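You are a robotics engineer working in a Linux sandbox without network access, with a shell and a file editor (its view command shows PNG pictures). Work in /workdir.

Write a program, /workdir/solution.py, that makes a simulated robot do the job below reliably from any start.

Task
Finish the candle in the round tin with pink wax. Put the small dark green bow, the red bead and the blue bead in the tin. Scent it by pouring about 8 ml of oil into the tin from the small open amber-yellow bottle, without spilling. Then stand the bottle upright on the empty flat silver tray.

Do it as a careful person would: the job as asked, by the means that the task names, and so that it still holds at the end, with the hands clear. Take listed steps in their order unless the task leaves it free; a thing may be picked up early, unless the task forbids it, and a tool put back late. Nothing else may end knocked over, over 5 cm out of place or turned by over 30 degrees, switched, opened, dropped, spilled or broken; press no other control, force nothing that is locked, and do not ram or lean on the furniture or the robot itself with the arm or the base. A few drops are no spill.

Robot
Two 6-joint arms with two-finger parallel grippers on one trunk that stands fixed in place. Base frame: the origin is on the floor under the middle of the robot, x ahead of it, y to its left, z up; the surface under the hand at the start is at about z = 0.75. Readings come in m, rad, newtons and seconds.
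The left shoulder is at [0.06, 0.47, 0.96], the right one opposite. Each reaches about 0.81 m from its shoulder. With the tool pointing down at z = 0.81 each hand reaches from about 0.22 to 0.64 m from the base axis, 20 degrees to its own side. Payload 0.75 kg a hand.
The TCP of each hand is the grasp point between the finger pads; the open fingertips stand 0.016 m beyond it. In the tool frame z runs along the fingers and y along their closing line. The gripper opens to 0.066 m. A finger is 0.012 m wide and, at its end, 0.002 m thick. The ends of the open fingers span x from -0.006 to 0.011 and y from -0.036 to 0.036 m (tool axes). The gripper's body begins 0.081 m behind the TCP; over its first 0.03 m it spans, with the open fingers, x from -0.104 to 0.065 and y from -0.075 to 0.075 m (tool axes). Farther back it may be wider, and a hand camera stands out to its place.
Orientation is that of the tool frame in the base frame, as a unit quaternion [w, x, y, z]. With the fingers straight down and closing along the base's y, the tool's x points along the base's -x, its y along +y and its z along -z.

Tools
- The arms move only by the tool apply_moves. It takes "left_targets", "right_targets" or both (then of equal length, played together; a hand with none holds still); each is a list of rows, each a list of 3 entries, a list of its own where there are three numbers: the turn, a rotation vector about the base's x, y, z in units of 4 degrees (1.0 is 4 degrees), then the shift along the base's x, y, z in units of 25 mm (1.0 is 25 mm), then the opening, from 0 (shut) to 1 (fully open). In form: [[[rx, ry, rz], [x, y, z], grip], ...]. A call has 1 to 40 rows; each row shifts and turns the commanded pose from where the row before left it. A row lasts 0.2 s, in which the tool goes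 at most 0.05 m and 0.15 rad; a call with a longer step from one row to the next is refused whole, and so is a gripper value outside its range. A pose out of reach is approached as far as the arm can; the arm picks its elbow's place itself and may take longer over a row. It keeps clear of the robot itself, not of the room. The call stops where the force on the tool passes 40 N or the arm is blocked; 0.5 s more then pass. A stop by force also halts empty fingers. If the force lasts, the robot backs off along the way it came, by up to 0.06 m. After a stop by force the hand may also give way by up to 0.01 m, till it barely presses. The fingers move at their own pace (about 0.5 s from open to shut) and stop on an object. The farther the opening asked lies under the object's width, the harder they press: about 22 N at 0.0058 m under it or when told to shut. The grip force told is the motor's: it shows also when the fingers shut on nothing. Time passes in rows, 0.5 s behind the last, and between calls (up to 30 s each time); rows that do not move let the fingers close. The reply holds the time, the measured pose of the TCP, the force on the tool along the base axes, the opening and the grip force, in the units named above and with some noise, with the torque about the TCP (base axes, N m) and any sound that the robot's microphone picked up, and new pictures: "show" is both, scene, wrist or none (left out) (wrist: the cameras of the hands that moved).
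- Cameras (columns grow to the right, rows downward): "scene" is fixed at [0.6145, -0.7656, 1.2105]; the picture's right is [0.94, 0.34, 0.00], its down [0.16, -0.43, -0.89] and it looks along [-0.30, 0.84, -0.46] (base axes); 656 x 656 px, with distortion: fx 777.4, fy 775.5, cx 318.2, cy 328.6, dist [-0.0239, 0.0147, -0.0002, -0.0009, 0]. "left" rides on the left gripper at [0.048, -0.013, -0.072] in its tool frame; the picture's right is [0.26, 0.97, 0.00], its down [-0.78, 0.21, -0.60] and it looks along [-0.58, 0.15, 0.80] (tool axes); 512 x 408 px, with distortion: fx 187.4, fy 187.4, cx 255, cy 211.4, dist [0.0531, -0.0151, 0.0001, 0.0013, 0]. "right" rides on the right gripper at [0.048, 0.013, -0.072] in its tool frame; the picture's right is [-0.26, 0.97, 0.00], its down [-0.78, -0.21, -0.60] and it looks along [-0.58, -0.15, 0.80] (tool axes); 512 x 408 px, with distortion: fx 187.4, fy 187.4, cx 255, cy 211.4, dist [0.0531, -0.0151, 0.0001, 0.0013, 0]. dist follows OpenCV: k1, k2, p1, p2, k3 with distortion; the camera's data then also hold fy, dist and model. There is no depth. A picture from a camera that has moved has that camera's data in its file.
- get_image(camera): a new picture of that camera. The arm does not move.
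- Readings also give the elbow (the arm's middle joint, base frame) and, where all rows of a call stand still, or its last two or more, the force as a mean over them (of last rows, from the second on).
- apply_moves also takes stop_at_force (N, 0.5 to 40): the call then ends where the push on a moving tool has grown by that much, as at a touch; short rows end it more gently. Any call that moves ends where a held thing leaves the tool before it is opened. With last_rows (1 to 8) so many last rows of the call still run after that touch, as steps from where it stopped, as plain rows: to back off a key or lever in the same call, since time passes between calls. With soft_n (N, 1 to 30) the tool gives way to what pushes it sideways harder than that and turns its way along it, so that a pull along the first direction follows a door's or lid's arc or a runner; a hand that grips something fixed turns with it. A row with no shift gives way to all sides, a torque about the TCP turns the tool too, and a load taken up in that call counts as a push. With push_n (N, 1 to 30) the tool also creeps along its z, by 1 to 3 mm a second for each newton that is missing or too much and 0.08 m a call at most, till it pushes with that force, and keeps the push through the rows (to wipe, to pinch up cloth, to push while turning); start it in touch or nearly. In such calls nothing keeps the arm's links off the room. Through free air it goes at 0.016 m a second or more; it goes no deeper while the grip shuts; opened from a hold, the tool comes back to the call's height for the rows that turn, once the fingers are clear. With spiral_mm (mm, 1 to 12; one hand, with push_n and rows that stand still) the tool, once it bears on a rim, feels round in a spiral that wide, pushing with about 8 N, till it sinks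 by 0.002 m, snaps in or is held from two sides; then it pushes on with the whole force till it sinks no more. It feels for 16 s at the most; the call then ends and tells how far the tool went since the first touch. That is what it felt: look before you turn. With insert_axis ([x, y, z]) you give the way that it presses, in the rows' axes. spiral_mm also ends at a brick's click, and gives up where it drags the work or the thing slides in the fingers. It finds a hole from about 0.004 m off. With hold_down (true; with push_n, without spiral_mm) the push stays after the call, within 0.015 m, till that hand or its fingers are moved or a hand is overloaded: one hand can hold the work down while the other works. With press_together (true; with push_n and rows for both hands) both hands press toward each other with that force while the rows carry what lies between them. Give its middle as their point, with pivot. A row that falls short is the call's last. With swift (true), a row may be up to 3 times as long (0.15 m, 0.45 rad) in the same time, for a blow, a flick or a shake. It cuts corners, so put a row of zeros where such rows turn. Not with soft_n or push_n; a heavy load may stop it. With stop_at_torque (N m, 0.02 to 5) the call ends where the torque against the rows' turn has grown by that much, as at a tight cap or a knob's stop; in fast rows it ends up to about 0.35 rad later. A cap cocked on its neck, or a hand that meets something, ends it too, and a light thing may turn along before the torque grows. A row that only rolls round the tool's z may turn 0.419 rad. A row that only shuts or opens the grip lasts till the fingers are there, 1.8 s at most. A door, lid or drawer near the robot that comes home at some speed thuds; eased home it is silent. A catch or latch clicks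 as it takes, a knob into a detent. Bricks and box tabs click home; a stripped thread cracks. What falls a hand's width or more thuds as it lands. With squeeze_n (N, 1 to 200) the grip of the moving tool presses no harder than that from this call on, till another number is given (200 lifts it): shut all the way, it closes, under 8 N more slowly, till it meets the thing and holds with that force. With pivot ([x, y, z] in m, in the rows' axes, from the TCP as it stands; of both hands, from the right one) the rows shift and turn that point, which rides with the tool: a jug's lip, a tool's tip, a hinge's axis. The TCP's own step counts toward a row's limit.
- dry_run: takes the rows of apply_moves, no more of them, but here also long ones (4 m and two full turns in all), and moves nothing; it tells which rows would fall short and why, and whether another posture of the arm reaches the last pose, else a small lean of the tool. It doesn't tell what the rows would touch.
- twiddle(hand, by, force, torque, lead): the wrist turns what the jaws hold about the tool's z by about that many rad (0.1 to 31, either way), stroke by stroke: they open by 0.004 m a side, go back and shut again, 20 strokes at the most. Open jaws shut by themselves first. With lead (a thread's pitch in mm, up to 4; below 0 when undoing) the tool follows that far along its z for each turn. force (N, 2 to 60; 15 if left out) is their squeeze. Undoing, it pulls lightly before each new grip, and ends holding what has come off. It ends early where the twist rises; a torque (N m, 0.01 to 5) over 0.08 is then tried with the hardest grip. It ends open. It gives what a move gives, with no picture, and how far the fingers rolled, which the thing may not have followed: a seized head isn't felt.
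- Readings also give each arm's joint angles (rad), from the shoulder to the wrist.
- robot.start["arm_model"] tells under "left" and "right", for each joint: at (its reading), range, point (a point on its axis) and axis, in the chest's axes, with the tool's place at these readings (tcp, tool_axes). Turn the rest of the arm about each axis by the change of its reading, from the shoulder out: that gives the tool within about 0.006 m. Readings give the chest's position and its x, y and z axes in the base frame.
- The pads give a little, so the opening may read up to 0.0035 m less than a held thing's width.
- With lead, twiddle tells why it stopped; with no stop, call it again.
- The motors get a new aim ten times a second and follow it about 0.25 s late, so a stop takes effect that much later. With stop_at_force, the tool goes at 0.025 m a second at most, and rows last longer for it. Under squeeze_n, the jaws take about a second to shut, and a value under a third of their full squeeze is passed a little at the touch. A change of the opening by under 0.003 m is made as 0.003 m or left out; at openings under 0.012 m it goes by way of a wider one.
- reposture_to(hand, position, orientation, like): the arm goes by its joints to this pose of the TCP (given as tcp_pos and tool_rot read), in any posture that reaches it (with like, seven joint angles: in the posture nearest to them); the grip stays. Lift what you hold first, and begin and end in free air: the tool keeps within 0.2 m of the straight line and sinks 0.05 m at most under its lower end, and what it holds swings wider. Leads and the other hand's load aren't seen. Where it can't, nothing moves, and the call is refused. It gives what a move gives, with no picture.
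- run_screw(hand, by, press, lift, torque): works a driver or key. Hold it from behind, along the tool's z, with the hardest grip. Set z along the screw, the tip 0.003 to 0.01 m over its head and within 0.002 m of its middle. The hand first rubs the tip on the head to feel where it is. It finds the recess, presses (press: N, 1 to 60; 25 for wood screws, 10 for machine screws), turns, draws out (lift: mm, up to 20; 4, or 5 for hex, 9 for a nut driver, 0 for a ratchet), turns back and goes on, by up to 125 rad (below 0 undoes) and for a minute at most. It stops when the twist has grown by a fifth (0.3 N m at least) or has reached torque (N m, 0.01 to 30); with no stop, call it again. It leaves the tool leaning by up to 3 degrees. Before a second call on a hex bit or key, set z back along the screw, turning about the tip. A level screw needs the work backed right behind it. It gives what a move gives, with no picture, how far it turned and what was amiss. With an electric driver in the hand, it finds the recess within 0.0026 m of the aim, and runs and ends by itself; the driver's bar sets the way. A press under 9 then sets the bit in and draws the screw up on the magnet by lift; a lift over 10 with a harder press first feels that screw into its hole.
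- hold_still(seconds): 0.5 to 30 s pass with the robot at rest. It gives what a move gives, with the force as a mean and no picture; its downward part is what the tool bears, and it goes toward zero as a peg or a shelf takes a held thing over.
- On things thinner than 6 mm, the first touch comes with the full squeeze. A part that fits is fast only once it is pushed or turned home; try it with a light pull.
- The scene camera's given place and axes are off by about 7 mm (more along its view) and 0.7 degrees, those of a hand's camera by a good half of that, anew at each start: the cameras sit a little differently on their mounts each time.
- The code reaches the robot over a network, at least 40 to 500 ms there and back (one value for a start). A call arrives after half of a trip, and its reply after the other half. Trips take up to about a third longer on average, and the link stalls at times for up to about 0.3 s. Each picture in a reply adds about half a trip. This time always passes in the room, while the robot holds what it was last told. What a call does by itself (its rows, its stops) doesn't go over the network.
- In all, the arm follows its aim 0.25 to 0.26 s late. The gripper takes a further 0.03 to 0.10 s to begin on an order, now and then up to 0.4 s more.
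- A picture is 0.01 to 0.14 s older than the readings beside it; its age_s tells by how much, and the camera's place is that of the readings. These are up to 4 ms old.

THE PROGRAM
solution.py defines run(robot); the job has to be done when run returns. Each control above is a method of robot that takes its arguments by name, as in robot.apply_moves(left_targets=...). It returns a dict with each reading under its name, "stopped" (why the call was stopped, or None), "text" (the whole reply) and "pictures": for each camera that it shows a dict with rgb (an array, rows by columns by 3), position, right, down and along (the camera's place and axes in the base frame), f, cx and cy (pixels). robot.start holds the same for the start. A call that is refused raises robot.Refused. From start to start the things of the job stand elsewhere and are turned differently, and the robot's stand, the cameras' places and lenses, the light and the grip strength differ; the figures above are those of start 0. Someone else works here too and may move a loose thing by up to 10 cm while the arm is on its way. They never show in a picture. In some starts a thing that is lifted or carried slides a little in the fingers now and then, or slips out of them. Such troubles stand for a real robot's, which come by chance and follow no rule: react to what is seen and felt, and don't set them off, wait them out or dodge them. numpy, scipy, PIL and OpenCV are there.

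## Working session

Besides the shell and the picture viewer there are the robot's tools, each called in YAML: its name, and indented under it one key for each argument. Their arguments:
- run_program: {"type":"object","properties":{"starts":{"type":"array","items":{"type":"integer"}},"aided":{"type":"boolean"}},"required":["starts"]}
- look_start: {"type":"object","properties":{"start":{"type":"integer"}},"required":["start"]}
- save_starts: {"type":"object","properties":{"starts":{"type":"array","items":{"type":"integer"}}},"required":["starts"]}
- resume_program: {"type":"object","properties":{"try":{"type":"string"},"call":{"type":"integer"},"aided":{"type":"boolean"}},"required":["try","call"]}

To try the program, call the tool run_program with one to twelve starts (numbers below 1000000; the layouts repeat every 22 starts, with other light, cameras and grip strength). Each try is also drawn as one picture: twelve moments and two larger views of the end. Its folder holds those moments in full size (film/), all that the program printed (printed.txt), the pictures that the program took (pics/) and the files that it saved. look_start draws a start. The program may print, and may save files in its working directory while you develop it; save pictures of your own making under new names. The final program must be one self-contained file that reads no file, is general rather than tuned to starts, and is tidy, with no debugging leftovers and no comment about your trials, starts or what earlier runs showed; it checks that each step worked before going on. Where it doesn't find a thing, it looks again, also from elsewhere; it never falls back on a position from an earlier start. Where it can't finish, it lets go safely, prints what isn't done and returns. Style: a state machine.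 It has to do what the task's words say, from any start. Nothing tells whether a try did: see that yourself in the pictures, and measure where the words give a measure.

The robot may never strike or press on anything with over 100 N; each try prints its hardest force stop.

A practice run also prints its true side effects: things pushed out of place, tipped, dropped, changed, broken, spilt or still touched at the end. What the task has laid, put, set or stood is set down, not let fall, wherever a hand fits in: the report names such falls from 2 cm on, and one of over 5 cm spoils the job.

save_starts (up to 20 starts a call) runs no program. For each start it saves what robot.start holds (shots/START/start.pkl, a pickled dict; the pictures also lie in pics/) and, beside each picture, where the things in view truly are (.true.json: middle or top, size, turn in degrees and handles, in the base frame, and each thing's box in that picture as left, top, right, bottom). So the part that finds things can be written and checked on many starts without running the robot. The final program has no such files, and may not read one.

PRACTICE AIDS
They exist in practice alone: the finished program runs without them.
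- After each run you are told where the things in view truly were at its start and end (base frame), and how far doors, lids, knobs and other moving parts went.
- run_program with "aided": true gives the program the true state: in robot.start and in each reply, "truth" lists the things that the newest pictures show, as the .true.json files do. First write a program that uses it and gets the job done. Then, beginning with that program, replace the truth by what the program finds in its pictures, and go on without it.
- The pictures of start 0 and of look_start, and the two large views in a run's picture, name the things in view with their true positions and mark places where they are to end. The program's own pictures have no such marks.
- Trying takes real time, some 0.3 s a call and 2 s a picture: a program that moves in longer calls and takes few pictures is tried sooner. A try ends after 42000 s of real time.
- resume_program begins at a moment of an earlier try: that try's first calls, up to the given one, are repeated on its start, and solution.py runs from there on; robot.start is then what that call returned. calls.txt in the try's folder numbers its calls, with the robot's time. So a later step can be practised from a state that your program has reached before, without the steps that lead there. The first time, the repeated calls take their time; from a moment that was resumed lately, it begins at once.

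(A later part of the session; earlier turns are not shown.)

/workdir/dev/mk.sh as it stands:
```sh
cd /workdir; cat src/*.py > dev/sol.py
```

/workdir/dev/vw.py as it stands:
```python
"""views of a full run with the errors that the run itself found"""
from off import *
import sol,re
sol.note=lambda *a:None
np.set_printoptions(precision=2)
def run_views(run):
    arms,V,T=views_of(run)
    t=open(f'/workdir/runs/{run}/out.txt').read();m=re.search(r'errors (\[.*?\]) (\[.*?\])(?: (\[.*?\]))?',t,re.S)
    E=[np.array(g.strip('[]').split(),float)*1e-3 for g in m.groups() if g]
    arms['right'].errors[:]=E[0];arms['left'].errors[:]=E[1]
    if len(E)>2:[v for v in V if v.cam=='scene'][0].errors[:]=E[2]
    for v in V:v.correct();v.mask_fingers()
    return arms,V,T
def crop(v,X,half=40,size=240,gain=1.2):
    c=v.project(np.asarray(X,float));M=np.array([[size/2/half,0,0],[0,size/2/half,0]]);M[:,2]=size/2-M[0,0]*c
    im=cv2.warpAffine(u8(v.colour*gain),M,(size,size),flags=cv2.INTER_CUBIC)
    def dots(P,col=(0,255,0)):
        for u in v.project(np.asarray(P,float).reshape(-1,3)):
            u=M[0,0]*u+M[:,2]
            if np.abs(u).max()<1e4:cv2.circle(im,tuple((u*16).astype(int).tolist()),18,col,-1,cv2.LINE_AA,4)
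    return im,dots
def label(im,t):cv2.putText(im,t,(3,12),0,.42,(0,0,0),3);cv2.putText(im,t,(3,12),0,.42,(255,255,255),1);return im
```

```bash
cd /workdir; cat src/g_room.py src/h_oil.py src/i_plan.py; sh dev/mk.sh
```

```text
# ---------------------------------------------------------------------------------------------
# What stands where, and ways past it

BENCH, POT = "bench", "pot"
MARGIN = 0.02       # the gap kept where there is room for it


# Points on the hand in the tool frame: finger rail, camera, motor housing; and on one finger.
HAND_SHELL = np.vstack(
    [lattice((-32, 0, 32), range(-75, 76, 25), (-81, -110)), lattice((40, 66), (-35, 0, 35), (-66, -100))]
    + [lattice([x], (-27, 0, 27), [z]) for x, z in ((-60, -85), (-84, -95), (-108, -105), (-128, -125), (-110, -150), (-60, -150))])
FINGER_SHELL = np.vstack([lattice(xs, (0, thick), [z]) for z, xs, thick in (
    (16, (-1, 9), 2), (8, (-4, 11), 6), (0, (-7, 12), 9), (-15, (-14, 14), 18), (-30, (-20, 17), 26),
    (-45, (-27, 20), 30), (-60, (-32, 22), 32))])
LINK_RADIUS = 0.04


def hand_shell(opening):
    finger = FINGER_SHELL + [0, opening / 2, 0]
    return np.vstack([HAND_SHELL, finger, finger * [1, -1, 1]])


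def solid(place, top, radius=0.0, half=(0, 0), heading=0.0, bottom=0.0, hollow=False):
    """An upright prism whose plan is a rectangle grown by `radius`; if hollow, only its wall."""
    return (*place[:2], heading, *half, radius, bottom, top, hollow)


class Room:
    """The places of the things' feet and their headings, and the checks of postures against them."""

    def __init__(self):
        self.places, self.headings = {}, {}
        self.in_tin = {}        # the trinkets there, each with its offset from the tin's middle

    def solids(self, but):
        known = {name: place for name, place in self.places.items() if name not in but}
        found = [solid((0, 0), 0.85, half=(0.19, 1))]       # the robot's own stand
        if BENCH not in but:
            found.append(solid((0, 0), TABLE, half=(2, 2)))
        for name, place in known.items():
            if name == TIN:
                found.append(solid(place, TABLE + TIN_HEIGHT, TIN_RADIUS - 0.001, hollow=True))
            elif name == BOTTLE:
                found.append(solid(place, place[2] + BOTTLE_HEIGHT, BOTTLE_RADIUS))
            elif name == TRAY:
                found.append(solid(place, TABLE + TRAY_HEIGHT, half=TRAY_HALF, heading=self.headings[TRAY]))
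            elif name == POT:       # with its hot plate, its handle, and the clutter behind and beside it
                heading = self.headings[POT]
                found += [solid(place, TABLE + 0.15, 0.105),
                          solid(place + level(heading) * HANDLE_END / 2, HANDLE_LEVEL + 0.01, 0.018,
                                (HANDLE_END / 2 - 0.018, 0), heading, HANDLE_LEVEL - 0.008),
                          solid(place + [0.48, 0, 0], TABLE + 0.1, half=(0.5, 1)),
                          solid(place + [0, 0.4, 0], TABLE + 0.04, half=(0.08, 0.26))]
            else:
                found.append(solid(place, place[2] + KINDS[name].height, KINDS[name].radius))
        return np.array(found, np.float32).T

    def gaps(self, arm, postures, shell, but=()):
        """The gap between the arm and each solid, for each posture; `shell` is the hand with its load."""
        elbow, wrist, axes = arm.links(postures)
        tcp = wrist + HAND * axes[..., 2]
        links = [wrist + share * (end - wrist) for end, shares in ((tcp, (0.15, 0.3)), (elbow, np.arange(0, 1, 0.12))) for share in shares]
        points = np.concatenate([tcp[:, None] + shell @ np.swapaxes(axes, 1, 2), np.stack(links, 1)], 1)
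        px, py, pz = np.moveaxis(points, -1, 0).astype(np.float32)[..., None]
        x, y, heading, half_x, half_y, radius, bottom, top, hollow = self.solids(but)
        along = np.abs((px - x) * np.cos(heading) + (py - y) * np.sin(heading)) - half_x
        aside = np.abs((py - y) * np.cos(heading) - (px - x) * np.sin(heading)) - half_y
        flat = np.hypot(along.clip(0), aside.clip(0)) + np.maximum(along, aside).clip(None, 0) - radius
        flat, high = np.where(hollow > 0, np.abs(flat), flat), np.maximum(pz - top, bottom - pz)
        gaps = np.hypot(flat.clip(0), high.clip(0)) + np.maximum(flat, high).clip(None, 0)
        gaps[:, len(shell):] -= LINK_RADIUS
        return gaps.min(1)

    def rate(self, arm, places, axes, shell, but=()):
        """How roomy and easy each row of tool poses is: 1 at best, -inf where it can't be done."""
        postures = arm.inverse(places, axes)
        possible = np.flatnonzero(np.abs(np.diff(postures, axis=1)).max((1, 2)) < 0.7)
        scores = np.full(len(places), -np.inf)
        for part in np.array_split(possible, 1 + len(possible) // 50) if len(possible) else ():
            q = postures[part]
            gap = self.gaps(arm, q.reshape(-1, 6), shell, but).reshape(len(part), -1).min(1)
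            strain = ((1 - np.minimum(q - JOINT_LOW, JOINT_HIGH - q) / 0.3).clip(0) ** 2).sum(-1).max(-1)
            scores[part] = np.where(gap > 0.001, np.sqrt(gap.clip(0, MARGIN) / MARGIN) - 0.5 * strain, -np.inf)
        return scores

    def route(self, arm, goal, shell, rise, upright=None):
        """Postures from the arm's own to `goal`, with detours up to `rise` high; `upright` is a tool axis to keep so."""
        ends = np.array([arm.posture, goal])
        wanted = np.minimum(self.gaps(arm, ends, shell).min(0) - 0.003, MARGIN)
        places, axes = arm.forward(ends)
        swing = turn_of(axes[1] @ axes[0].T)
        random = np.random.default_rng(0)
        for wide in np.linspace(0, 1, 1500) ** 0.7:
            shares = np.sort(random.uniform(-0.2, 1.2, random.integers(1, 3) if wide else 0).clip(0, 1))
            stops = [arm.inverse(places[0] + share * (places[1] - places[0]) + random.normal(0, 0.15 * wide, 3) * [1, 1, 0]
                                 + rise * min(1, 4 * wide) * random.uniform(0.3, 1) * UP,
                                 rot(2, random.normal(0, wide)) @ turn(share * swing) @ axes[0]) for share in shares]
            if np.isnan(stops).any():
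                continue
            stops = [ends[0], *stops, goal]
            path = np.vstack([arm.way(a, b) for a, b in zip(stops, stops[1:])])
            if upright is not None and (arm.forward(path)[1] @ upright)[:, 2].min() < math.cos(0.5):
                continue
            if (self.gaps(arm, path, shell) >= wanted).all():
                return path
        raise Trouble(f"there is no free way for the {arm.side} arm")


# ---------------------------------------------------------------------------------------------
# The bottle in the hand

BORE, NECK_BORE, BOTTLE_FLOOR = 0.0163, 0.0132, 0.0015
ML_PER_METRE = math.pi * BORE ** 2 * 1e6
MENISCUS = 0.0025                   # how far oil stands over the lip before it runs
BOTTLE_LEAN = math.radians(55)      # lets the hand's camera see the bottle from the side
BOTTLE_GRIP, BOTTLE_AHEAD = 0.039, 0.0045       # the TCP over its foot, and its axis ahead of the TCP


@dataclass
class Hold:
    """The foot and the axis of the bottle in the tool frame."""
    foot: np.ndarray
    axis: np.ndarray

    def shell(self):
        aside = unit(np.cross(self.axis, [0, 1, 0]))
        ring = BOTTLE_RADIUS * level(np.arange(8) * math.pi / 4)[:, :2] @ [aside, np.cross(self.axis, aside)]
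        return np.vstack([hand_shell(2 * BOTTLE_RADIUS)] + [self.foot + h * self.axis + ring for h in np.linspace(0, BOTTLE_HEIGHT, 4)])

    def standing(self, headings):
        """Tool axes that have the bottle upright, and the TCP's place from its foot."""
        axes = tool_axes(headings, math.acos(-self.axis[2]))
        return axes, -axes @ self.foot

    def lip(self, axes):
        """Where oil leaves the tilted bottle, from the TCP, and the level direction that it goes in."""
        axis = axes @ self.axis
        downhill = unit(axis[..., 2:] * axis - UP)
        return axes @ self.foot + BOTTLE_HEIGHT * axis + NECK_RADIUS * downhill, unit(axis * [1, 1, 0])

    def tilt(self, axes):
        return math.acos(np.clip((axes @ self.axis)[2], -1, 1))

    def roll_for(self, tilt):
        """The roll about the tool's z that tilts the upright bottle so far."""
        square = self.axis[2] ** 2
        return math.acos(np.clip((math.cos(tilt) - square) / (1 - square), -1, 1))


PLAIN_HOLD = Hold(tool_axes(0, BOTTLE_LEAN).T @ [BOTTLE_AHEAD, 0, -BOTTLE_GRIP], tool_axes(0, BOTTLE_LEAN).T @ UP)


def tilt_keeping(volume):
    """The tilt at which the bottle holds just this much."""
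    heights, across = np.meshgrid(np.arange(BOTTLE_FLOOR, BOTTLE_HEIGHT, 2e-4), np.arange(-BORE, BORE, 2e-4))
    cells = 2 * np.sqrt((np.interp(heights, [0.048, 0.053], [BORE, NECK_BORE]) ** 2 - across ** 2).clip(0)) * 2e-4 ** 2 * 1e6
    tilts = np.radians(np.arange(115, 20, -1.0))
    kept = [cells[(heights - BOTTLE_HEIGHT) * math.cos(t) + (across + NECK_BORE) * math.sin(t) < MENISCUS].sum() for t in tilts]
    return np.interp(volume, kept, tilts)


def bottle_arcs(eye, foot, axis, height, radius, side):
    """Arcs on the near (side 1) or far (-1) side of bottles, with the way to the foot on their left as seen from `eye`."""
    toward, aside, _ = around_bottle(eye, foot, axis)
    angles = np.linspace(1.15, -1.15, 17)[:, None]
    return (foot + height * axis)[:, None] + radius * (side * np.cos(angles) * toward + np.sin(angles) * aside)


def fit_hold(view, hold, spread):
    """The bottle's pose in the tool frame from close by, and how well it matches.

    `spread` is how far it may be from `hold`: shifted onward, aside and up, and tipped onward and aside."""
    frame = np.array([np.cross([0, 1, 0], hold.axis), [0, 1, 0], hold.axis])
    light = np.log(view.colour[..., 1] + 0.05)

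    def poses(trials):
        tipped = trials[:, 3:] @ frame[:2]
        return hold.foot + trials[:, :3] @ frame - BOTTLE_GRIP * tipped, unit(hold.axis + tipped)

    def score(trials, coarse):
        foot, axis = poses(trials)
        foot, axis, gap = view.from_tool(foot), axis @ view.tool[1].T, 1.2 + 3 * coarse
        sides = np.tanh(-view.across(view.yellow, bottle_outline(view.place, foot, axis), gap) / 0.2)
        mouth = np.tanh(-view.across(view.yellow, bottle_arcs(view.place, foot, axis, BOTTLE_HEIGHT, NECK_RADIUS, -1), gap) / 0.12)
        floor = np.tanh(view.across(-light, bottle_arcs(view.place, foot, axis, BOTTLE_FLOOR, BORE, 1), gap) / 0.5)
        return 0.65 * sides.mean(-1) + 0.1 * mouth.mean(-1) + 0.25 * floor.mean(-1) - 0.006 * ((trials / spread) ** 2).sum(-1)

    best, match = search(score, np.zeros(5), spread, 12, 800)
    foot, axis = poses(best[None])
    return Hold(foot[0], axis[0]), match


def oil_volume(views, hold, expected, doubt):
    """How much the upright bottle holds, from the outline of the oil's surface, and how clear that is."""
    heights = np.arange(BOTTLE_FLOOR + 0.0005, 0.036, 1e-4)
    volumes, match = (heights - BOTTLE_FLOOR) * ML_PER_METRE, 0
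    for view in views:
        foot, axis = view.from_tool(hold.foot[None]), hold.axis[None] @ view.tool[1].T
        near, far = (view.across(np.log(view.colour + 0.05), bottle_arcs(view.place, foot, axis, heights[:, None], BORE, side), 1.0)
                     for side in (1, -1))
        match = match + (2 * np.tanh(near[..., 1:].mean(-1) / 0.15) + np.tanh(length(far) / 0.2)).mean(-1) / 3 / len(views)
    best = np.argmax(match - 0.1 * np.minimum(((volumes - expected) / doubt) ** 2, 4))
    weights = (match - 0.7 * match[best]).clip(0) * (np.abs(volumes - volumes[best]) < 1.2)
    return weights @ volumes / (weights.sum() + 1e-9), match[best]


# ---------------------------------------------------------------------------------------------
# Choosing the tool's poses

TRINKETS = (BOW, RED_BEAD, BLUE_BEAD)
HEADINGS = np.radians(np.arange(-180, 180, 15))
TRINKET_LEANS = np.radians([0, 10, 20, 30, 40])
TRINKET_OPENING = 0.038
NIP = np.array([0.004, 0, 0.011])       # where in the tool frame a trinket is held
CARRY = 0.038 * UP                      # things are carried low, just over the tin


@dataclass
class Plan:
    """A pose of the tool; false if it can't be had."""
    score: float
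    place: np.ndarray
    axes: np.ndarray
    way: int = 0        # of the roll that pours

    def __bool__(self):
        return bool(self.score > -np.inf)


def combine(*values):
    """All combinations of the values, as one array for each."""
    indices = np.indices([len(v) for v in values]).reshape(len(values), -1)
    return [np.asarray(v)[i] for v, i in zip(values, indices)]


def nipping(foot, axes):
    """The TCP's place with the fingertips on the level of `foot` and the nip over it."""
    depth = -(axes @ FINGER_OUTLINE[1:3].T)[..., 2, :].min(-1)
    return foot - (axes @ NIP) * [1, 1, 0] + depth[..., None] * UP


def withdrawal(name, axes):
    """The shift that takes the open hand clear of a thing."""
    return -0.07 * axes[..., 2] if name == BOTTLE else 0.06 * UP


def shifted(places, axes, *offsets):
    """Rows of poses: each pose, and then that pose moved by each of the offsets."""
    return np.stack([places] + [places + offset for offset in offsets], 1), np.stack([axes] * (1 + len(offsets)), 1)


def best_plan(room, arm, poses, shell, but, liking=0.0):
    """The first pose of the best row of poses; of equals, the nearest to the arm's own."""
    places, axes = poses
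    change = np.nan_to_num(np.abs(arm.inverse(places[:, 0], axes[:, 0]) - arm.posture).max(-1))
    scores = room.rate(arm, places, axes, shell, but) + liking - 0.04 * change
    return Plan(scores.max(), places[scores.argmax(), 0], axes[scores.argmax(), 0])


def plan_take(room, arm, name, foot):
    if name == BOTTLE:
        axes, offsets = PLAIN_HOLD.standing(HEADINGS)
        poses = shifted(foot + offsets, axes, CARRY, withdrawal(name, axes) / 2, withdrawal(name, axes))
        return best_plan(room, arm, poses, hand_shell(FULL_OPENING), (name,))
    headings, leans = combine(HEADINGS, TRINKET_LEANS)
    axes = tool_axes(headings, leans)
    liking = -0.4 * leans ** 2 - 0.3 * (name == BOW) * np.sin(headings - room.headings[name]) ** 2
    poses = shifted(nipping(foot, axes), axes, withdrawal(name, axes) / 2, withdrawal(name, axes))
    return best_plan(room, arm, poses, hand_shell(TRINKET_OPENING), (name, BENCH), liking)


def plan_set(room, arm, name, hold, feet, liking, but=()):
    """A plan to set a thing down with its foot on one of `feet`."""
    if name == BOTTLE:
        headings, index = combine(HEADINGS, np.arange(len(feet)))
        axes, offsets = hold.standing(headings)
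        places, shell, liking = feet[index] + offsets, np.vstack([hand_shell(FULL_OPENING), hold.shell()]), liking[index]
    else:
        headings, leans, index = combine(HEADINGS[::2], TRINKET_LEANS, np.arange(len(feet)))
        axes, body = tool_axes(headings, leans), NIP + 0.002 * UP + KINDS[name].radius * level(np.arange(8) * math.pi / 4)
        places, shell, liking = nipping(feet[index], axes), np.vstack([hand_shell(0.02), body]), liking[index] - 0.4 * leans ** 2
    return best_plan(room, arm, shifted(places, axes, CARRY, withdrawal(name, axes)), shell, (name, BENCH, *but), liking)


def plan_drop(room, arm, name):
    """A plan to let a trinket go just over the wax, away from those that lie in it."""
    spots = [*room.places[TIN][:2], WAX_LEVEL + 0.004] + 0.009 * level(np.arange(8) * math.pi / 4)
    gaps = [length((spots - room.places[TIN] - offset)[:, :2]) - KINDS[other].radius for other, offset in room.in_tin.items()]
    return plan_set(room, arm, name, None, spots, np.min(gaps + [np.full(len(spots), 0.015)], axis=0) / 0.02 - 0.75)


def plan_stand(room, arm, hold):
    """A plan to stand the bottle on the tray, well inside its rim."""
    x, y = combine(np.linspace(-1, 1, 7), np.linspace(-1, 1, 3))
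    offsets = np.c_[np.c_[x, y] * (TRAY_HALF - 0.04), 0 * x] @ rot(2, room.headings[TRAY]).T
    return plan_set(room, arm, BOTTLE, hold, [*room.places[TRAY][:2], TRAY_FLOOR] + offsets, -0.15 * (x ** 2 + y ** 2), (TRAY,))


def plan_pour(room, arm, hold, tilt):
    """A plan for the upright bottle beside the tin, such that a roll to that tilt brings its lip over the wax."""
    axes, plans = hold.standing(HEADINGS)[0], []
    for way in (1, -1):
        lip, onward = hold.lip(axes @ rot(2, way * hold.roll_for(tilt)))
        places = (room.places[TIN] - 0.003 * onward - lip) * [1, 1, 0] + (TABLE - (axes @ hold.foot)[:, 2:]) * UP + CARRY
        rolled = axes[:, None] @ rot(2, way * np.linspace(0, hold.roll_for(math.radians(102)), 7))
        plans.append(best_plan(room, arm, (np.stack([places] * 7, 1), rolled), hold.shell(), (BOTTLE,)))
        plans[-1].way = way
    return max(plans, key=lambda plan: plan.score)
```

run_program:
  starts: [44,45]
  aided: true

```text
start 44: the program ran to its end; ended at 262 s after 171 calls; force stops 0; side effects: none; picture: runs/012_start44/film.png
truly, at the start (base frame, m): green resin bow middle [0.487, -0.269, 0.752], turned -42.0 degrees; candle tin middle [0.537, -0.193, 0.763], turned 66.0 degrees; red glass bead middle [0.297, -0.093, 0.757], turned 19.0 degrees; blue glass bead middle [0.529, -0.322, 0.757], turned 5.0 degrees; yellow fragrance oil bottle middle [0.405, -0.031, 0.783], turned -56.0 degrees; cooling tray middle [0.412, 0.181, 0.756], turned 101.0 degrees; yellow fragrance oil bottle cap middle [0.36, -0.09, 0.757], turned -90.0 degrees; white glass bead middle [0.48, -0.31, 0.757], turned -90.0 degrees; hot plate dial middle [0.625, -0.021, 0.778], turned to 0.0 degrees (shut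 0.0, open 243.0); steel stirring spoon middle [0.678, 0.011, 0.858], turned 28.0 degrees; steel melting pot middle [0.669, 0.029, 0.85], turned -97.0 degrees; hot plate middle [0.71, 0.016, 0.785], turned -91.0 degrees; blue socket button middle [0.676, 0.242, 0.781], slid to -0.0 (shut 0.0, open 0.003); tweezers leaf middle [0.655, -0.4, 0.755], turned to -0.0 degrees (shut 6.0, open 0.0); steel tweezers middle [0.668, -0.408, 0.754], turned 1.0 degrees; hot plate plug middle [0.712, 0.22, 0.791], turned -95.0 degrees
truly, at the end (base frame, m): candle tin middle [0.536, -0.194, 0.763], turned 66.0 degrees; red glass bead middle [0.535, -0.208, 0.761], turned -9.0 degrees; blue glass bead middle [0.546, -0.199, 0.761], turned -134.0 degrees; yellow fragrance oil bottle middle [0.374, 0.151, 0.787], turned -11.0 degrees; cooling tray middle [0.412, 0.181, 0.756], turned 101.0 degrees; white glass bead middle [0.48, -0.31, 0.757], turned -90.0 degrees; steel tweezers middle [0.668, -0.408, 0.754], turned 1.0 degrees; tweezers leaf middle [0.655, -0.4, 0.755], turned to -0.0 degrees (shut 6.0, open 0.0); yellow fragrance oil bottle cap middle [0.36, -0.09, 0.757], turned -90.0 degrees
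truly, parts that move: hot plate dial turns from 0 (shut) to 243 (open) degrees: 0 at the start, 0 to 0 on the way, 0 at the end; blue socket button slides from 0 (shut) to 3 (open) mm: -0 at the start, -0 to -0 on the way, -0 at the end; tweezers leaf turns from 6 (shut) to 0 (open) degrees: -0 at the start, -0 to -0 on the way, -0 at the end; yellow socket button slides from 0 (shut) to 3 (open) mm: -0 at the start, -0 to -0 on the way, -0 at the end; green socket button slides from 0 (shut) to 3 (open) mm: -0 at the start, -0 to -0 on the way, -0 at the end; red socket button slides from 0 (shut) to 3 (open) mm: -0 at the start, -0 to -0 on the way, -0 at the end; orange socket button slides from 0 (shut) to 3 (open) mm: -0 at the start, -0 to -0 on the way, -0 at the end
9.1 ml of 8 ml of oil are poured

start 45: the program ran to its end; ended at 299 s after 180 calls; force stops 0; side effects: none; picture: runs/012_start45/film.png
truly, at the start (base frame, m): green resin bow middle [0.308, -0.226, 0.752], turned -97.0 degrees; candle tin middle [0.439, -0.115, 0.763], turned -49.0 degrees; red glass bead middle [0.271, -0.083, 0.757], turned -59.0 degrees; blue glass bead middle [0.535, -0.297, 0.757], turned -37.0 degrees; yellow fragrance oil bottle middle [0.479, -0.001, 0.783], turned -95.0 degrees; cooling tray middle [0.344, 0.247, 0.756], turned 39.0 degrees; yellow fragrance oil bottle cap middle [0.36, -0.04, 0.757], turned -90.0 degrees; white glass bead middle [0.48, -0.26, 0.757], turned -90.0 degrees; tweezers leaf middle [0.655, -0.35, 0.755], turned to -0.0 degrees (shut 6.0, open 0.0); steel tweezers middle [0.668, -0.358, 0.754], turned 1.0 degrees; hot plate dial middle [0.625, 0.029, 0.778], turned to 0.0 degrees (shut 0.0, open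 243.0); steel stirring spoon middle [0.678, 0.061, 0.858], turned 28.0 degrees; curled wax shaving middle [0.703, -0.383, 0.751], turned -67.0 degrees; curled wax shaving middle [0.709, -0.374, 0.751], turned -42.0 degrees; curled wax shaving middle [0.716, -0.383, 0.751], turned 55.0 degrees; curled wax shaving middle [0.724, -0.323, 0.751], turned 78.0 degrees
truly, at the end (base frame, m): candle tin middle [0.436, -0.116, 0.763], turned -82.0 degrees; blue glass bead middle [0.422, -0.115, 0.761], turned -79.0 degrees; yellow fragrance oil bottle middle [0.347, 0.247, 0.787], turned 2.0 degrees; cooling tray middle [0.344, 0.247, 0.756], turned 39.0 degrees; white glass bead middle [0.48, -0.26, 0.757], turned -90.0 degrees; glue gun plug middle [0.613, 0.532, 0.757], turned -70.0 degrees; green socket button middle [0.685, 0.404, 0.781], slid to -0.0 (shut 0.0, open 0.003); glue gun cord middle [0.676, 0.423, 0.763]; red socket button middle [0.69, 0.461, 0.781], slid to -0.0 (shut 0.0, open 0.003); steel tweezers middle [0.668, -0.358, 0.754], turned 1.0 degrees
truly, parts that move: tweezers leaf turns from 6 (shut) to 0 (open) degrees: -0 at the start, -0 to -0 on the way, -0 at the end; hot plate dial turns from 0 (shut) to 243 (open) degrees: 0 at the start, 0 to 0 on the way, 0 at the end; red socket button slides from 0 (shut) to 3 (open) mm: -0 at the start, -0 to -0 on the way, -0 at the end; orange socket button slides from 0 (shut) to 3 (open) mm: -0 at the start, -0 to -0 on the way, -0 at the end; blue socket button slides from 0 (shut) to 3 (open) mm: -0 at the start, -0 to -0 on the way, -0 at the end; yellow socket button slides from 0 (shut) to 3 (open) mm: -0 at the start, -0 to -0 on the way, -0 at the end; green socket button slides from 0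 (shut) to 3 (open) mm: -0 at the start, -0 to -0 on the way, -0 at the end
7.6 ml of 8 ml of oil are poured
```

```bash
cd /workdir; cat runs/012_start44/out.txt; cat dev/hist.py
```

```text
== survey None right call 0 cpu 0
  travel 17 [-0.26  0.98  0.13] [ 0.08 -0.37  2.15  0.01  1.36  0.08] top 1.032
  travel 28 [-3.63  1.69 -4.02] [-0.48  0.43  1.34  0.01  1.39 -1.  ] top 0.979
  travel 13 [-0.36 -1.44  7.5 ] [-0.69  0.53  1.13 -0.    1.47 -1.22] top 0.955
  travel 20 [ 2.33  2.62 -2.97] [-0.68  0.55  1.13 -0.    1.46 -0.14] top 0.962
  travel 13 [-0.54  1.42 -1.48] [-0.73  0.46  1.36  0.13  0.81 -0.28] top 0.955
  travel 22 [3.83 0.49 4.02] [-1.    0.31  1.5   0.02  1.32 -1.01] top 0.955
  travel 23 [-1.85  0.05 -3.74] [-1.2   0.62  1.09  0.08  0.92 -0.18] top 0.959
  travel 28 [0.53 4.23 1.71] [-0.86  0.15  1.93 -0.89  0.62  1.33] top 0.955
  travel 17 [-3.94 -7.72 -3.98] [-0.97  0.6   1.05 -0.04  1.5   1.17] top 0.957
  travel 44 [-4.38 -1.03  2.28] [-0.09 -0.41  2.17  0.    1.35 -0.09] top 1.0
  travel 24 [-1.35 -0.28 -4.  ] [ 0.41  0.27  1.58 -0.01  1.3   0.94] top 1.0
  travel 18 [ 1.59  0.06 -3.94] [ 0.69  0.56  1.12 -0.    1.47  1.22] top 0.955
  travel 17 [-0.47 -1.11  1.13] [ 1.16  0.58  1.16 -0.52  1.48  1.75] top 0.955
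  travel 23 [-0.55  1.37  1.72] [1.05 0.46 1.26 0.01 1.42 0.52] top 0.956
  travel 21 [-0.72 -0.79 -3.54] [ 0.69  0.55  1.14 -0.    1.46  0.16] top 0.957
  travel 21 [ 2.42 -0.29  6.55] [ 0.96 -0.2   2.23 -0.36  0.65  0.68] top 0.955
  travel 32 [-1.73  1.85 -2.53] [ 0.28 -0.07  2.12  0.52  0.79 -1.08] top 0.962
  travel 12 [ 2.3  -1.41 -1.44] [ 0.51  0.26  1.63  0.36  1.22 -1.52] top 0.955
  travel 30 [-0.31  0.59  2.04] [ 0.08 -0.38  2.15  0.01  1.36  0.07] top 1.0
  errors [-27.33 -11.25   1.54  79.58  10.25  42.23  -2.49  -2.16  -2.51  -6.2    2.33   3.57  -0.31   1.2    0.62] [  2.12  -4.79  12.03 -25.45 -25.84 -32.33  -0.76   3.08   1.3    0.02   3.51   1.74   5.56  -5.28  -3.29] [ 5.23 -1.7  -3.53  4.69 -1.33  2.22]
  pot [0.71 0.02 0.88] 173.0 0.9504168
  see tin left [ 535.49 -193.88] moved False 0.87
  see bottle left [403.6 -31.3] moved False 0.67
  see tray left [414. 184.] moved False 0.87
  see cap left [358.16 -90.34] moved False 1.26
  see pale bead left [ 479.01 -310.37] moved False 1.27
  see green bow left [ 486.4  -268.64] moved False 2.03
  see red bead left [294.89 -92.93] moved False 1.88
  see blue bead left [ 527.9  -323.58] moved False 1.71
== choose None right call 36 cpu 9
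  see bottle scene [403.21 -31.45] moved [-0.39 -0.15] 0.79
  see tin scene [ 536.13 -194.88] moved [ 0.64 -0.99] 0.82
  see tray scene [410. 184.] moved [-4.  0.] 0.64
  see green bow scene [ 487.04 -269.29] moved [ 0.64 -0.64] 2.06
  see red bead scene [295.64 -93.4 ] moved [ 0.74 -0.47] 2.13
  see blue bead scene [ 527.62 -323.57] moved [-0.28  0.01] 1.7
  worth right [0.85 0.44]
  worth left [-inf -inf]
== approach green bow right call 37 cpu 10
  travel 34 [-3.06  0.25 -4.94] [ 0.46  0.59  1.51 -0.    1.06 -1.64] top 1.002
  see green bow right [ 485.98 -268.27] moved [-0.41  0.37] 1.79
== nip green bow right call 39 cpu 10
  reach [-0.95  0.07 -0.63]
  see green bow right [ 485.94 -267.79] moved [-0.05  0.47] 1.76
  reach [1.16 0.23 0.59]
  see green bow right [ 485.73 -267.42] moved [-0.21  0.37] 1.87
  reach [ 1.37 -0.14  0.59]
  down [ 1.48 -0.26  1.94]
  closed 0.0119
== deliver green bow right call 46 cpu 10
  see bottle scene [402.97 -31.47] moved [-0.63 -0.17] 0.79
  see tin scene [ 536.11 -194.91] moved [ 0.62 -1.03] 0.82
  see tray scene [410. 184.] moved [-4.  0.] 0.64
  NOT SEEN red bead scene False moved False 0.0
  see blue bead scene [ 527.32 -323.32] moved [-0.59  0.26] 1.76
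== drop green bow right call 47 cpu 10
  travel 24 [2.27 0.87 1.4 ] [ 0.43  0.78  1.23  0.38  0.99 -1.33] top 0.814
  see tin right [ 537.32 -194.29] moved [ 1.83 -0.41] 0.62
  reach [0.44 1.27 1.4 ]
  reach [-0.9  -0.68 -1.52]
  wax green bow 1741 93
== choose green bow right call 56 cpu 10
  see bottle scene [404.43 -32.24] moved [ 0.83 -0.94] 0.49
  see tin scene [ 537.76 -196.07] moved [ 0.45 -1.78] 0.67
  see tray scene [410. 184.] moved [-4.  0.] 0.64
  NOT SEEN red bead scene False moved False 0.0
  see blue bead scene [ 527.32 -323.32] moved [-0.59  0.26] 1.75
  worth right [ 0.98 -0.12]
  worth left [0.81 -inf]
== approach red bead right call 57 cpu 11
  travel 29 [ 1.71 -2.2   2.56] [ 1.01  0.5   1.66  0.    0.98 -1.34] top 0.831
  see red bead right [295.07 -92.18] moved [0.18 0.75] 2.06
== nip red bead right call 59 cpu 11
  reach [-0.13  1.   -0.08]
  see red bead right [294.76 -92.19] moved [-0.32 -0.02] 2.14
  reach [-0.32 -0.62 -2.95]
  see red bead right [294.89 -91.92] moved [0.13 0.27] 2.13
  reach [ 0.67  0.94 -0.47]
  down [2.81 3.59 1.28]
  closed 0.0122
== deliver red bead right call 72 cpu 11
  see bottle scene [403.44 -31.5 ] moved [-0.16 -0.19] 0.77
  see tin scene [ 535.31 -194.62] moved [-2.01 -0.33] 0.86
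  see tray scene [410. 184.] moved [-4.  0.] 0.64
  see blue bead scene [ 527.57 -323.57] moved [-0.33  0.01] 1.72
== drop red bead right call 73 cpu 11
  travel 34 [0.33 0.82 1.55] [ 0.46  0.81  1.16  0.18  1.1  -1.19] top 0.811
  see tin right [ 535.85 -194.1 ] moved [-1.47  0.19] 0.66
  reach [ 1.13 -0.44 -1.04]
  reach [-0.65 -0.37  0.09]
  wax red bead 1741 124
  wax green bow 1741 75
== choose red bead right call 81 cpu 11
  NOT SEEN bottle scene [405.19 -32.48] moved [ 1.58 -1.17] 0.31
  see tin scene [ 534.13 -195.1 ] moved [-1.72 -1.  ] 0.71
  see tray scene [410. 184.] moved [-4.  0.] 0.64
  see blue bead scene [ 527.32 -323.32] moved [-0.59  0.26] 1.71
  worth right [ 0.97 -0.25]
  worth left [-inf -inf]
== approach blue bead right call 82 cpu 12
  travel 14 [-0.18  0.83  0.85] [ 0.31  0.63  1.41  0.    1.09 -1.79] top 0.827
  see blue bead right [ 526.23 -321.94] moved [-1.67  1.64] 1.94
== nip blue bead right call 84 cpu 12
  reach [0.32 0.5  1.01]
  see blue bead right [ 526.15 -321.41] moved [-0.08  0.54] 1.93
  reach [-3.   -0.92 -1.1 ]
  see blue bead right [ 526.55 -321.22] moved [0.4  0.19] 1.97
  reach [-0.24  0.05  0.6 ]
  down [1.27 0.19 2.42]
  closed 0.0126
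== deliver blue bead right call 99 cpu 12
  see bottle scene [403.04 -31.42] moved [-0.56 -0.12] 0.79
  see tin scene [ 533.93 -195.17] moved [-1.92 -1.07] 0.86
  see tray scene [410. 184.] moved [-4.  0.] 0.64
== drop blue bead right call 100 cpu 12
  travel 60 [-0.06  2.44  4.45] [ 0.63  0.77  1.26 -0.39  0.98  1.35] top 0.816
  see tin right [ 533.33 -194.39] moved [-2.52 -0.29] 0.49
  reach [-0.51  1.35 -0.06]
  reach [ 0.77 -1.03  1.05]
  wax blue bead 1741 107
  wax green bow 1741 88
  wax red bead 1741 141
== choose blue bead right call 109 cpu 13
  NOT SEEN bottle scene [401.51 -31.52] moved [-2.09 -0.21] 0.4
  see tin scene [ 535.25 -195.99] moved [ 1.92 -1.6 ] 0.82
  see tray scene [410. 184.] moved [-4.  0.] 0.64
  worth right [0.96 0.62 0.5 ]
  worth left [0.92 -inf 0.91]
== approach bottle right call 110 cpu 13
  travel 37 [0.1  1.29 6.09] [ 1.3   0.68  1.63 -1.25  0.99  2.15] top 0.855
  see bottle right [405.23 -31.98] moved [ 1.62 -0.68] 0.72
== grasp bottle right call 112 cpu 13
  reach [-0.62 -1.   -0.64]
  fit [0.15 0.5  0.29] 0.63
  reach [ 1.11 -0.36  0.39]
  fit [-1.82 -0.39  0.74] 0.55
  reach [ 0.74 -1.09 -0.62]
  closed 0.0342
  hold [ 3.22 -0.79  1.68] [-0.45  0.03] 0.46 0.0342
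== deliver bottle right call 125 cpu 14
  see tin scene [ 534.79 -196.  ] moved [ 1.46 -1.61] 0.87
  see tray scene [410. 184.] moved [-4.  0.] 0.64
== pour bottle right call 126 cpu 14
  hold [ 3.39 -0.41  1.85] [-2.27 -0.56] 0.4 0.0342
  OIL 11.45 0.88 expected None [np.float64(11.4), np.float64(11.5)]
  travel 26 [0.57 0.28 4.18] [ 0.78  0.82  1.35 -1.02  1.21  2.07] top 0.825
  hold [ 4.48 -0.88  1.86] [-2.58 -0.95] 0.41 0.0342
  see tin right [ 535.39 -200.35] moved [ 2.05 -5.96] 0.63
  see tin right [ 535.02 -200.1 ] moved [-0.37  0.25] 0.63
  reach [ 0.24 -0.93 -2.57]
  half [-0.12 -0.17 -2.37] miss [-0.63 -3.33]
  POUR [88.77 88.69  0.  ] from 11.45 keep 6.25 lip [ 0.04 -3.53 57.74]
  back [ 0.86 -2.14  0.85]
== pour bottle right call 138 cpu 15
  hold [ 3.69 -0.53  1.83] [-2.26 -0.98] 0.42 0.0342
  OIL 4.18 0.68 expected 6.25247719567395 [np.float64(4.13), np.float64(4.23)]
  see tin right [ 537.82 -200.52] moved [ 2.43 -0.17] 0.58
  reach [ 0.24 -1.04  1.63]
  half [-1.03  0.04  0.45] miss [-1.78 -3.1 ]
  POUR [89.54 89.19 -2.36] from 4.18 keep 3.49 lip [-0.44 -3.   61.54]
  back [ 1.58 -0.72  3.79]
== pour bottle right call 146 cpu 15
  hold [ 3.88 -0.34  1.99] [-2.31 -0.81] 0.43 0.0342
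  OIL 4.05 0.69 expected 3.4890337234421143 [np.float64(4.03), np.float64(4.07)]
  see tin right [ 536.57 -200.21] moved [1.19 0.14] 0.59
  reach [0.25 0.7  0.24]
  half [-0.12  2.5  -2.27] miss [-0.48 -0.61]
  POUR [90.69 90.73 -1.21] from 4.05 keep 3.48 lip [-1.08 -0.78 55.63]
  back [ 0.12  1.26 -1.93]
== pour bottle right call 156 cpu 16
  hold [ 3.56 -0.26  1.59] [-1.46 -0.45] 0.46 0.0342
  OIL 2.38 0.66 expected 3.4822522227207124 [np.float64(2.39), np.float64(2.38)]
== stand bottle right call 159 cpu 16
  travel 44 [ 0.68 -0.36 -1.95] [ 1.19  0.94  1.11 -1.05  0.38  1.26] top 0.83
  hold [ 2.7  -0.68  0.52] [-1.37 -0.08] 0.47 0.0342
  see tray right [410. 184.] moved [-4.  0.] 0.55
  reach [ 0.11 -0.56  1.11]
  down [-0.81  1.97  1.19]
== inspect bottle right call 166 cpu 16
  travel 61 [-2.64  5.66  9.4 ] [ 0.09 -0.39  2.12  0.03  1.39  0.06] top 1.0
  see tray right [410. 184.] moved [-4.  0.] 0.57
  final [372.72 151.19 754.  ] 0.7247830629348755
== choose bottle right call 171 cpu 17
== park bottle right call 171 cpu 17
"""true motion of things through an aided run"""
from vw import *
run=sys.argv[1];L=load(run);last={}
for i,e in enumerate(L):
    for t in e['r'].get('truth') or []:
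        k=[k for k,n in TN.items() if n==t['name']]
        if k and k[0] in sys.argv[2].split(','):
            c=np.array(t['centre']);k=k[0]
            if k not in last or length(c-last[k])>.0015:print(i,e['tag'],k,c*1e3,t.get('tilt'));last[k]=c
```

```bash
cd /workdir; grep -n -A200 "== approach bottle" runs/012_start45/out.txt; python3 dev/hist.py 012_start45 "tin"
```

```text
131:== approach bottle left call 118 cpu 13
132-  travel 51 [ -8.46   7.28 -15.36] [-1.11  0.72  1.63  1.47  0.63 -2.03] top 1.007
133-  see bottle left [488.54  -5.  ] moved [ 7.14 -0.26] 0.75
134-== grasp bottle left call 121 cpu 13
135-  reach [-0.22 -1.58  1.76]
136-  fit [-4.6   0.97  1.36] 0.6
137-  reach [-1.13  0.64  0.6 ]
138-  fit [-1.77  0.84  1.33] 0.49
139-  reach [ 0.64 -0.2  -0.73]
140-  closed 0.0333
141-  hold [4.03 0.51 5.09] [-0.02 -0.09] 0.4 0.0333
142-== deliver bottle left call 133 cpu 14
143-  see tin scene [ 436.92 -121.5 ] moved [ 1.16 -0.3 ] 0.81
144-  NOT SEEN tray scene [ 690. -244.] moved [ 344. -492.] 0.27
145-== pour bottle left call 134 cpu 14
146-  hold [4.68 0.81 4.87] [0.48 0.12] 0.46 0.0333
147-  OIL 10.48 0.88 expected None [np.float64(10.43), np.float64(10.54)]
148-  travel 14 [ 0.68 -1.98  7.41] [-1.07  1.04  0.95  1.09  0.5  -1.38] top 0.822
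149-  hold [5.15 1.31 5.19] [-0.22  0.03] 0.5 0.0333
150-  see tin left [ 443.47 -120.7 ] moved [7.72 0.51] 0.61
151-  see tin left [ 443.49 -120.64] moved [0.02 0.06] 0.61
152-  reach [-0.02 -0.33  0.7 ]
153-  half [ 1.51  2.47 -2.16] miss [4.4  3.09]
154-  POUR [89.96 89.61  0.  ] from 10.48 keep 5.28 lip [ 5.04  1.95 53.11]
155-  back [ 1.18  3.16 -8.47]
156-== pour bottle left call 146 cpu 15
157-  hold [4.11 0.79 5.91] [0.09 0.11] 0.49 0.0326
158-  OIL 5.35 0.89 expected 5.281781435817277 [np.float64(5.34), np.float64(5.36)]
159-  see tin left [ 443.31 -119.9 ] moved [-0.16  0.79] 0.63
160-  reach [ 1.78  1.41 -0.73]
161-  half [ 2.21 -2.32  7.42] miss [ 5.06 -1.43]
162-  POUR [92.78 92.82 -0.27] from 5.35 keep 2.62 lip [ 4.67 -3.24 62.89]
163-  back [ 2.28 -3.52  6.95]
164-== pour bottle left call 155 cpu 15
165-  hold [3.4  0.82 5.15] [0.16 0.08] 0.51 0.0326
166-  OIL 3.25 0.76 expected 2.624983316656681 [np.float64(3.27), np.float64(3.22)]
167-  see tin left [ 443.17 -120.85] moved [-0.3  -0.15] 0.52
168-  reach [-0.81 -0.88 -0.41]
169-  half [-0.86 -1.8   2.91] miss [ 1.96 -0.78]
170-  POUR [93.82 93.81  0.61] from 3.25 keep 2.52 lip [ 3.86 -2.21 62.29]
171-  back [ 1.92 -1.18  5.22]
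172-== pour bottle left call 166 cpu 16
173-  hold [ 2.75 -0.23  3.85] [-0.89  0.08] 0.5 0.0326
174-  OIL 2.87 0.75 expected 2.519988355015071 [np.float64(2.86), np.float64(2.88)]
175-== stand bottle left call 169 cpu 16
176-  travel 41 [-0.47 -3.23  4.92] [-1.01  0.7   1.63  0.65  1.58 -2.58] top 0.828
177-  hold [1.22 0.88 3.88] [-2.18  0.28] 0.39 0.0326
178-  NOT SEEN tray left [338. 272.] moved [-8. 24.] 0.3
179-  reach [1.02 0.21 0.59]
180-  down [ 3.28 -1.35  2.74]
181-== inspect bottle left call 176 cpu 16
182-  travel 52 [ 4.8  -1.01  8.04] [-0.07 -0.36  2.12 -0.01  1.37 -0.09] top 1.0
183-  see tray left [350. 240.] moved [ 4. -8.] 0.51
184-  final [348.33 242.4  754.  ] 0.644767681757609
185-== choose bottle left call 180 cpu 17
186-== park bottle left call 180 cpu 17
0  tin [ 439. -115.  763.] 0
58 drop:green bow tin [ 436. -119.  763.] 0
113 drop:blue bead tin [ 436. -117.  763.] 0
```

```bash
cd /workdir; sed -n 28,130p runs/012_start45/out.txt | grep -v scene; cat dev/tr.py dev/vw.py dev/rec.py
```

```text
  see green bow left [ 310.01 -228.94] moved False 1.99
  see red bead left [272.14 -85.47] moved False 1.84
  see blue bead left [ 536.33 -301.07] moved False 1.42
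== choose None right call 36 cpu 9
  worth right [0.96 0.45]
  worth left [ -inf -0.21]
== approach green bow right call 37 cpu 10
  travel 31 [-1.99 -5.26 -2.25] [ 0.76  0.25  2.09  0.02  0.8  -0.56] top 1.005
  see green bow right [ 310.03 -228.11] moved [0.02 0.83] 2.03
== nip green bow right call 39 cpu 10
  reach [0.07 0.44 0.18]
  see green bow right [ 310.05 -227.85] moved [0.02 0.26] 2.22
  reach [0.57 1.02 0.14]
  see green bow right [ 309.89 -227.88] moved [-0.16 -0.02] 2.15
  reach [0.73 1.04 0.14]
  down [1.2  0.83 1.64]
  closed 0.0118
== deliver green bow right call 49 cpu 10
== drop green bow right call 50 cpu 10
  travel 26 [-0.64 -2.04 -5.51] [ 0.65  0.66  1.51  0.38  0.81 -1.15] top 0.813
  see tin right [ 439.33 -117.92] moved [-1.23  1.01] 0.69
  reach [ 1.11  1.31 -0.69]
  reach [ 0.28 -0.6   0.44]
  wax green bow 1741 131
== choose green bow right call 62 cpu 10
  worth right [0.96 0.1 ]
  worth left [ 0.82 -0.87]
== approach red bead right call 63 cpu 11
  travel 20 [ 1.23 -1.14  2.26] [ 0.99  0.48  1.69  0.21  0.99 -1.74] top 0.83
  see red bead right [271.48 -85.18] moved [-0.66  0.29] 2.06
== nip red bead right call 65 cpu 11
  reach [ 0.22 -0.16 -0.39]
  see red bead right [271.13 -85.06] moved [-0.35  0.12] 2.12
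  reach [ 1.11  0.42 -0.07]
  see red bead right [270.75 -84.66] moved [-0.37  0.4 ] 2.13
  reach [ 1.48  0.02 -0.07]
  down [0.89 0.56 2.  ]
  closed 0.0122
== deliver red bead right call 77 cpu 11
== drop red bead right call 78 cpu 11
  travel 25 [-3.06  2.81  0.22] [ 0.75  0.72  1.32 -0.    1.08 -0.83] top 0.81
  see tin right [ 437.97 -122.15] moved [-1.36 -4.23] 0.68
  reach [ 0.71 -0.02 -0.05]
  reach [ 1.19 -0.49  1.12]
  wax red bead 1738 115
  wax green bow 1738 105
== choose red bead right call 86 cpu 11
  worth right [ 0.98 -0.08]
  worth left [ -inf -1.03]
== approach blue bead right call 87 cpu 12
  travel 22 [-0.01  0.35  4.6 ] [ 0.35  0.67  1.33  0.    1.13 -0.97] top 0.827
  see blue bead right [ 535.93 -300.08] moved [-0.4   0.99] 1.67
== nip blue bead right call 89 cpu 12
  reach [-1.16 -0.14 -0.72]
  see blue bead right [ 535.93 -299.61] moved [-0.    0.48] 1.74
  reach [-1.8  -0.68 -0.4 ]
  see blue bead right [ 535.9  -299.78] moved [-0.03 -0.17] 1.79
  reach [0.96 0.5  1.4 ]
  down [1.16 0.57 2.56]
  closed 0.0122
== deliver blue bead right call 104 cpu 12
== drop blue bead right call 105 cpu 12
  travel 37 [0.83 0.49 4.45] [ 0.76  0.71  1.33 -0.02  1.09  0.77] top 0.81
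  see tin right [ 435.75 -121.21] moved [-2.22  0.94] 0.59
  reach [ 1.34 -1.12  0.68]
  reach [-0.66  1.11 -0.4 ]
  wax blue bead 1741 78
  wax green bow 1741 96
  wax red bead 1741 124
== choose blue bead right call 116 cpu 13
  worth right [0.78 0.6  0.17]
  worth left [0.87 0.32 0.9 ]
  travel 42 [ 0.95  2.06 10.39] [ 0.08 -0.39  2.13  0.01  1.39  0.08] top 1.0
from vw import *
run=sys.argv[1];arms,V,T=run_views(run);L=load(run);a=arms[sys.argv[2]];np.set_printoptions(precision=1)
for i in range(int(sys.argv[3]),int(sys.argv[4])):
    e=L[i];r=e['r']
    if 'left_joint angles' not in r:continue
    a.read(r);p,R=a.pose;t={t['name']:t for t in r.get('truth') or []}.get(TN['bottle'],{});n=len(e['kw'].get(a.side+'_targets',[]))
    print(i,e['tag'][:5],n,'t%.1f'%r['t'],p*1e3,np.degrees(a.posture),np.array(t.get('centre',[0]))*1e3,t.get('tilt'),(np.array(t['centre'])-p)@R*1e3 if t else '',r[a.side+'_gripper_width'])
"""views of a full run with the errors that the run itself found"""
from off import *
import sol,re
sol.note=lambda *a:None
np.set_printoptions(precision=2)
def run_views(run):
    arms,V,T=views_of(run)
    t=open(f'/workdir/runs/{run}/out.txt').read();m=re.search(r'errors (\[.*?\]) (\[.*?\])(?: (\[.*?\]))?',t,re.S)
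    E=[np.array(g.strip('[]').split(),float)*1e-3 for g in m.groups() if g]
    arms['right'].errors[:]=E[0];arms['left'].errors[:]=E[1]
    if len(E)>2:[v for v in V if v.cam=='scene'][0].errors[:]=E[2]
    for v in V:v.correct();v.mask_fingers()
    return arms,V,T
def crop(v,X,half=40,size=240,gain=1.2):
    c=v.project(np.asarray(X,float));M=np.array([[size/2/half,0,0],[0,size/2/half,0]]);M[:,2]=size/2-M[0,0]*c
    im=cv2.warpAffine(u8(v.colour*gain),M,(size,size),flags=cv2.INTER_CUBIC)
    def dots(P,col=(0,255,0)):
        for u in v.project(np.asarray(P,float).reshape(-1,3)):
            u=M[0,0]*u+M[:,2]
            if np.abs(u).max()<1e4:cv2.circle(im,tuple((u*16).astype(int).tolist()),18,col,-1,cv2.LINE_AA,4)
    return im,dots
def label(im,t):cv2.putText(im,t,(3,12),0,.42,(0,0,0),3);cv2.putText(im,t,(3,12),0,.42,(255,255,255),1);return im
"""dev only: records calls and replies"""
import pickle,cv2,numpy as np,time
class Rec:
    def __init__(s,robot):
        s._r=robot;s.start=robot.start;s.Refused=robot.Refused;s.log=[];s._f=open('log.pkl','wb');s._add('start',{},robot.start);s.tag='';s.last=robot.start
    def _add(s,name,kw,r):
        d=dict(r);d['pictures']={k:{**p,'rgb':cv2.imencode('.png',p['rgb'],[cv2.IMWRITE_PNG_COMPRESSION,1])[1]} for k,p in r.get('pictures',{}).items()}
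        pickle.dump(dict(name=name,kw=kw,r=d,tag=getattr(s,'tag','') if name!='start' else ''),s._f);s._f.flush();s.n=s.__dict__.get('n',-1)+1
    def __getattr__(s,name):
        f=getattr(s._r,name)
        def g(*a,**kw):
            r=f(*a,**kw);s._add(name,kw,r);s.last=r;return r
        return g
def load(run):
    o=[];f=open(f'/workdir/runs/{run}/log.pkl','rb')
    while True:
        try:e=pickle.load(f)
        except Exception:break
        for p in e['r']['pictures'].values():p['rgb']=cv2.imdecode(p['rgb'],1)
        o.append(e)
    return o
```

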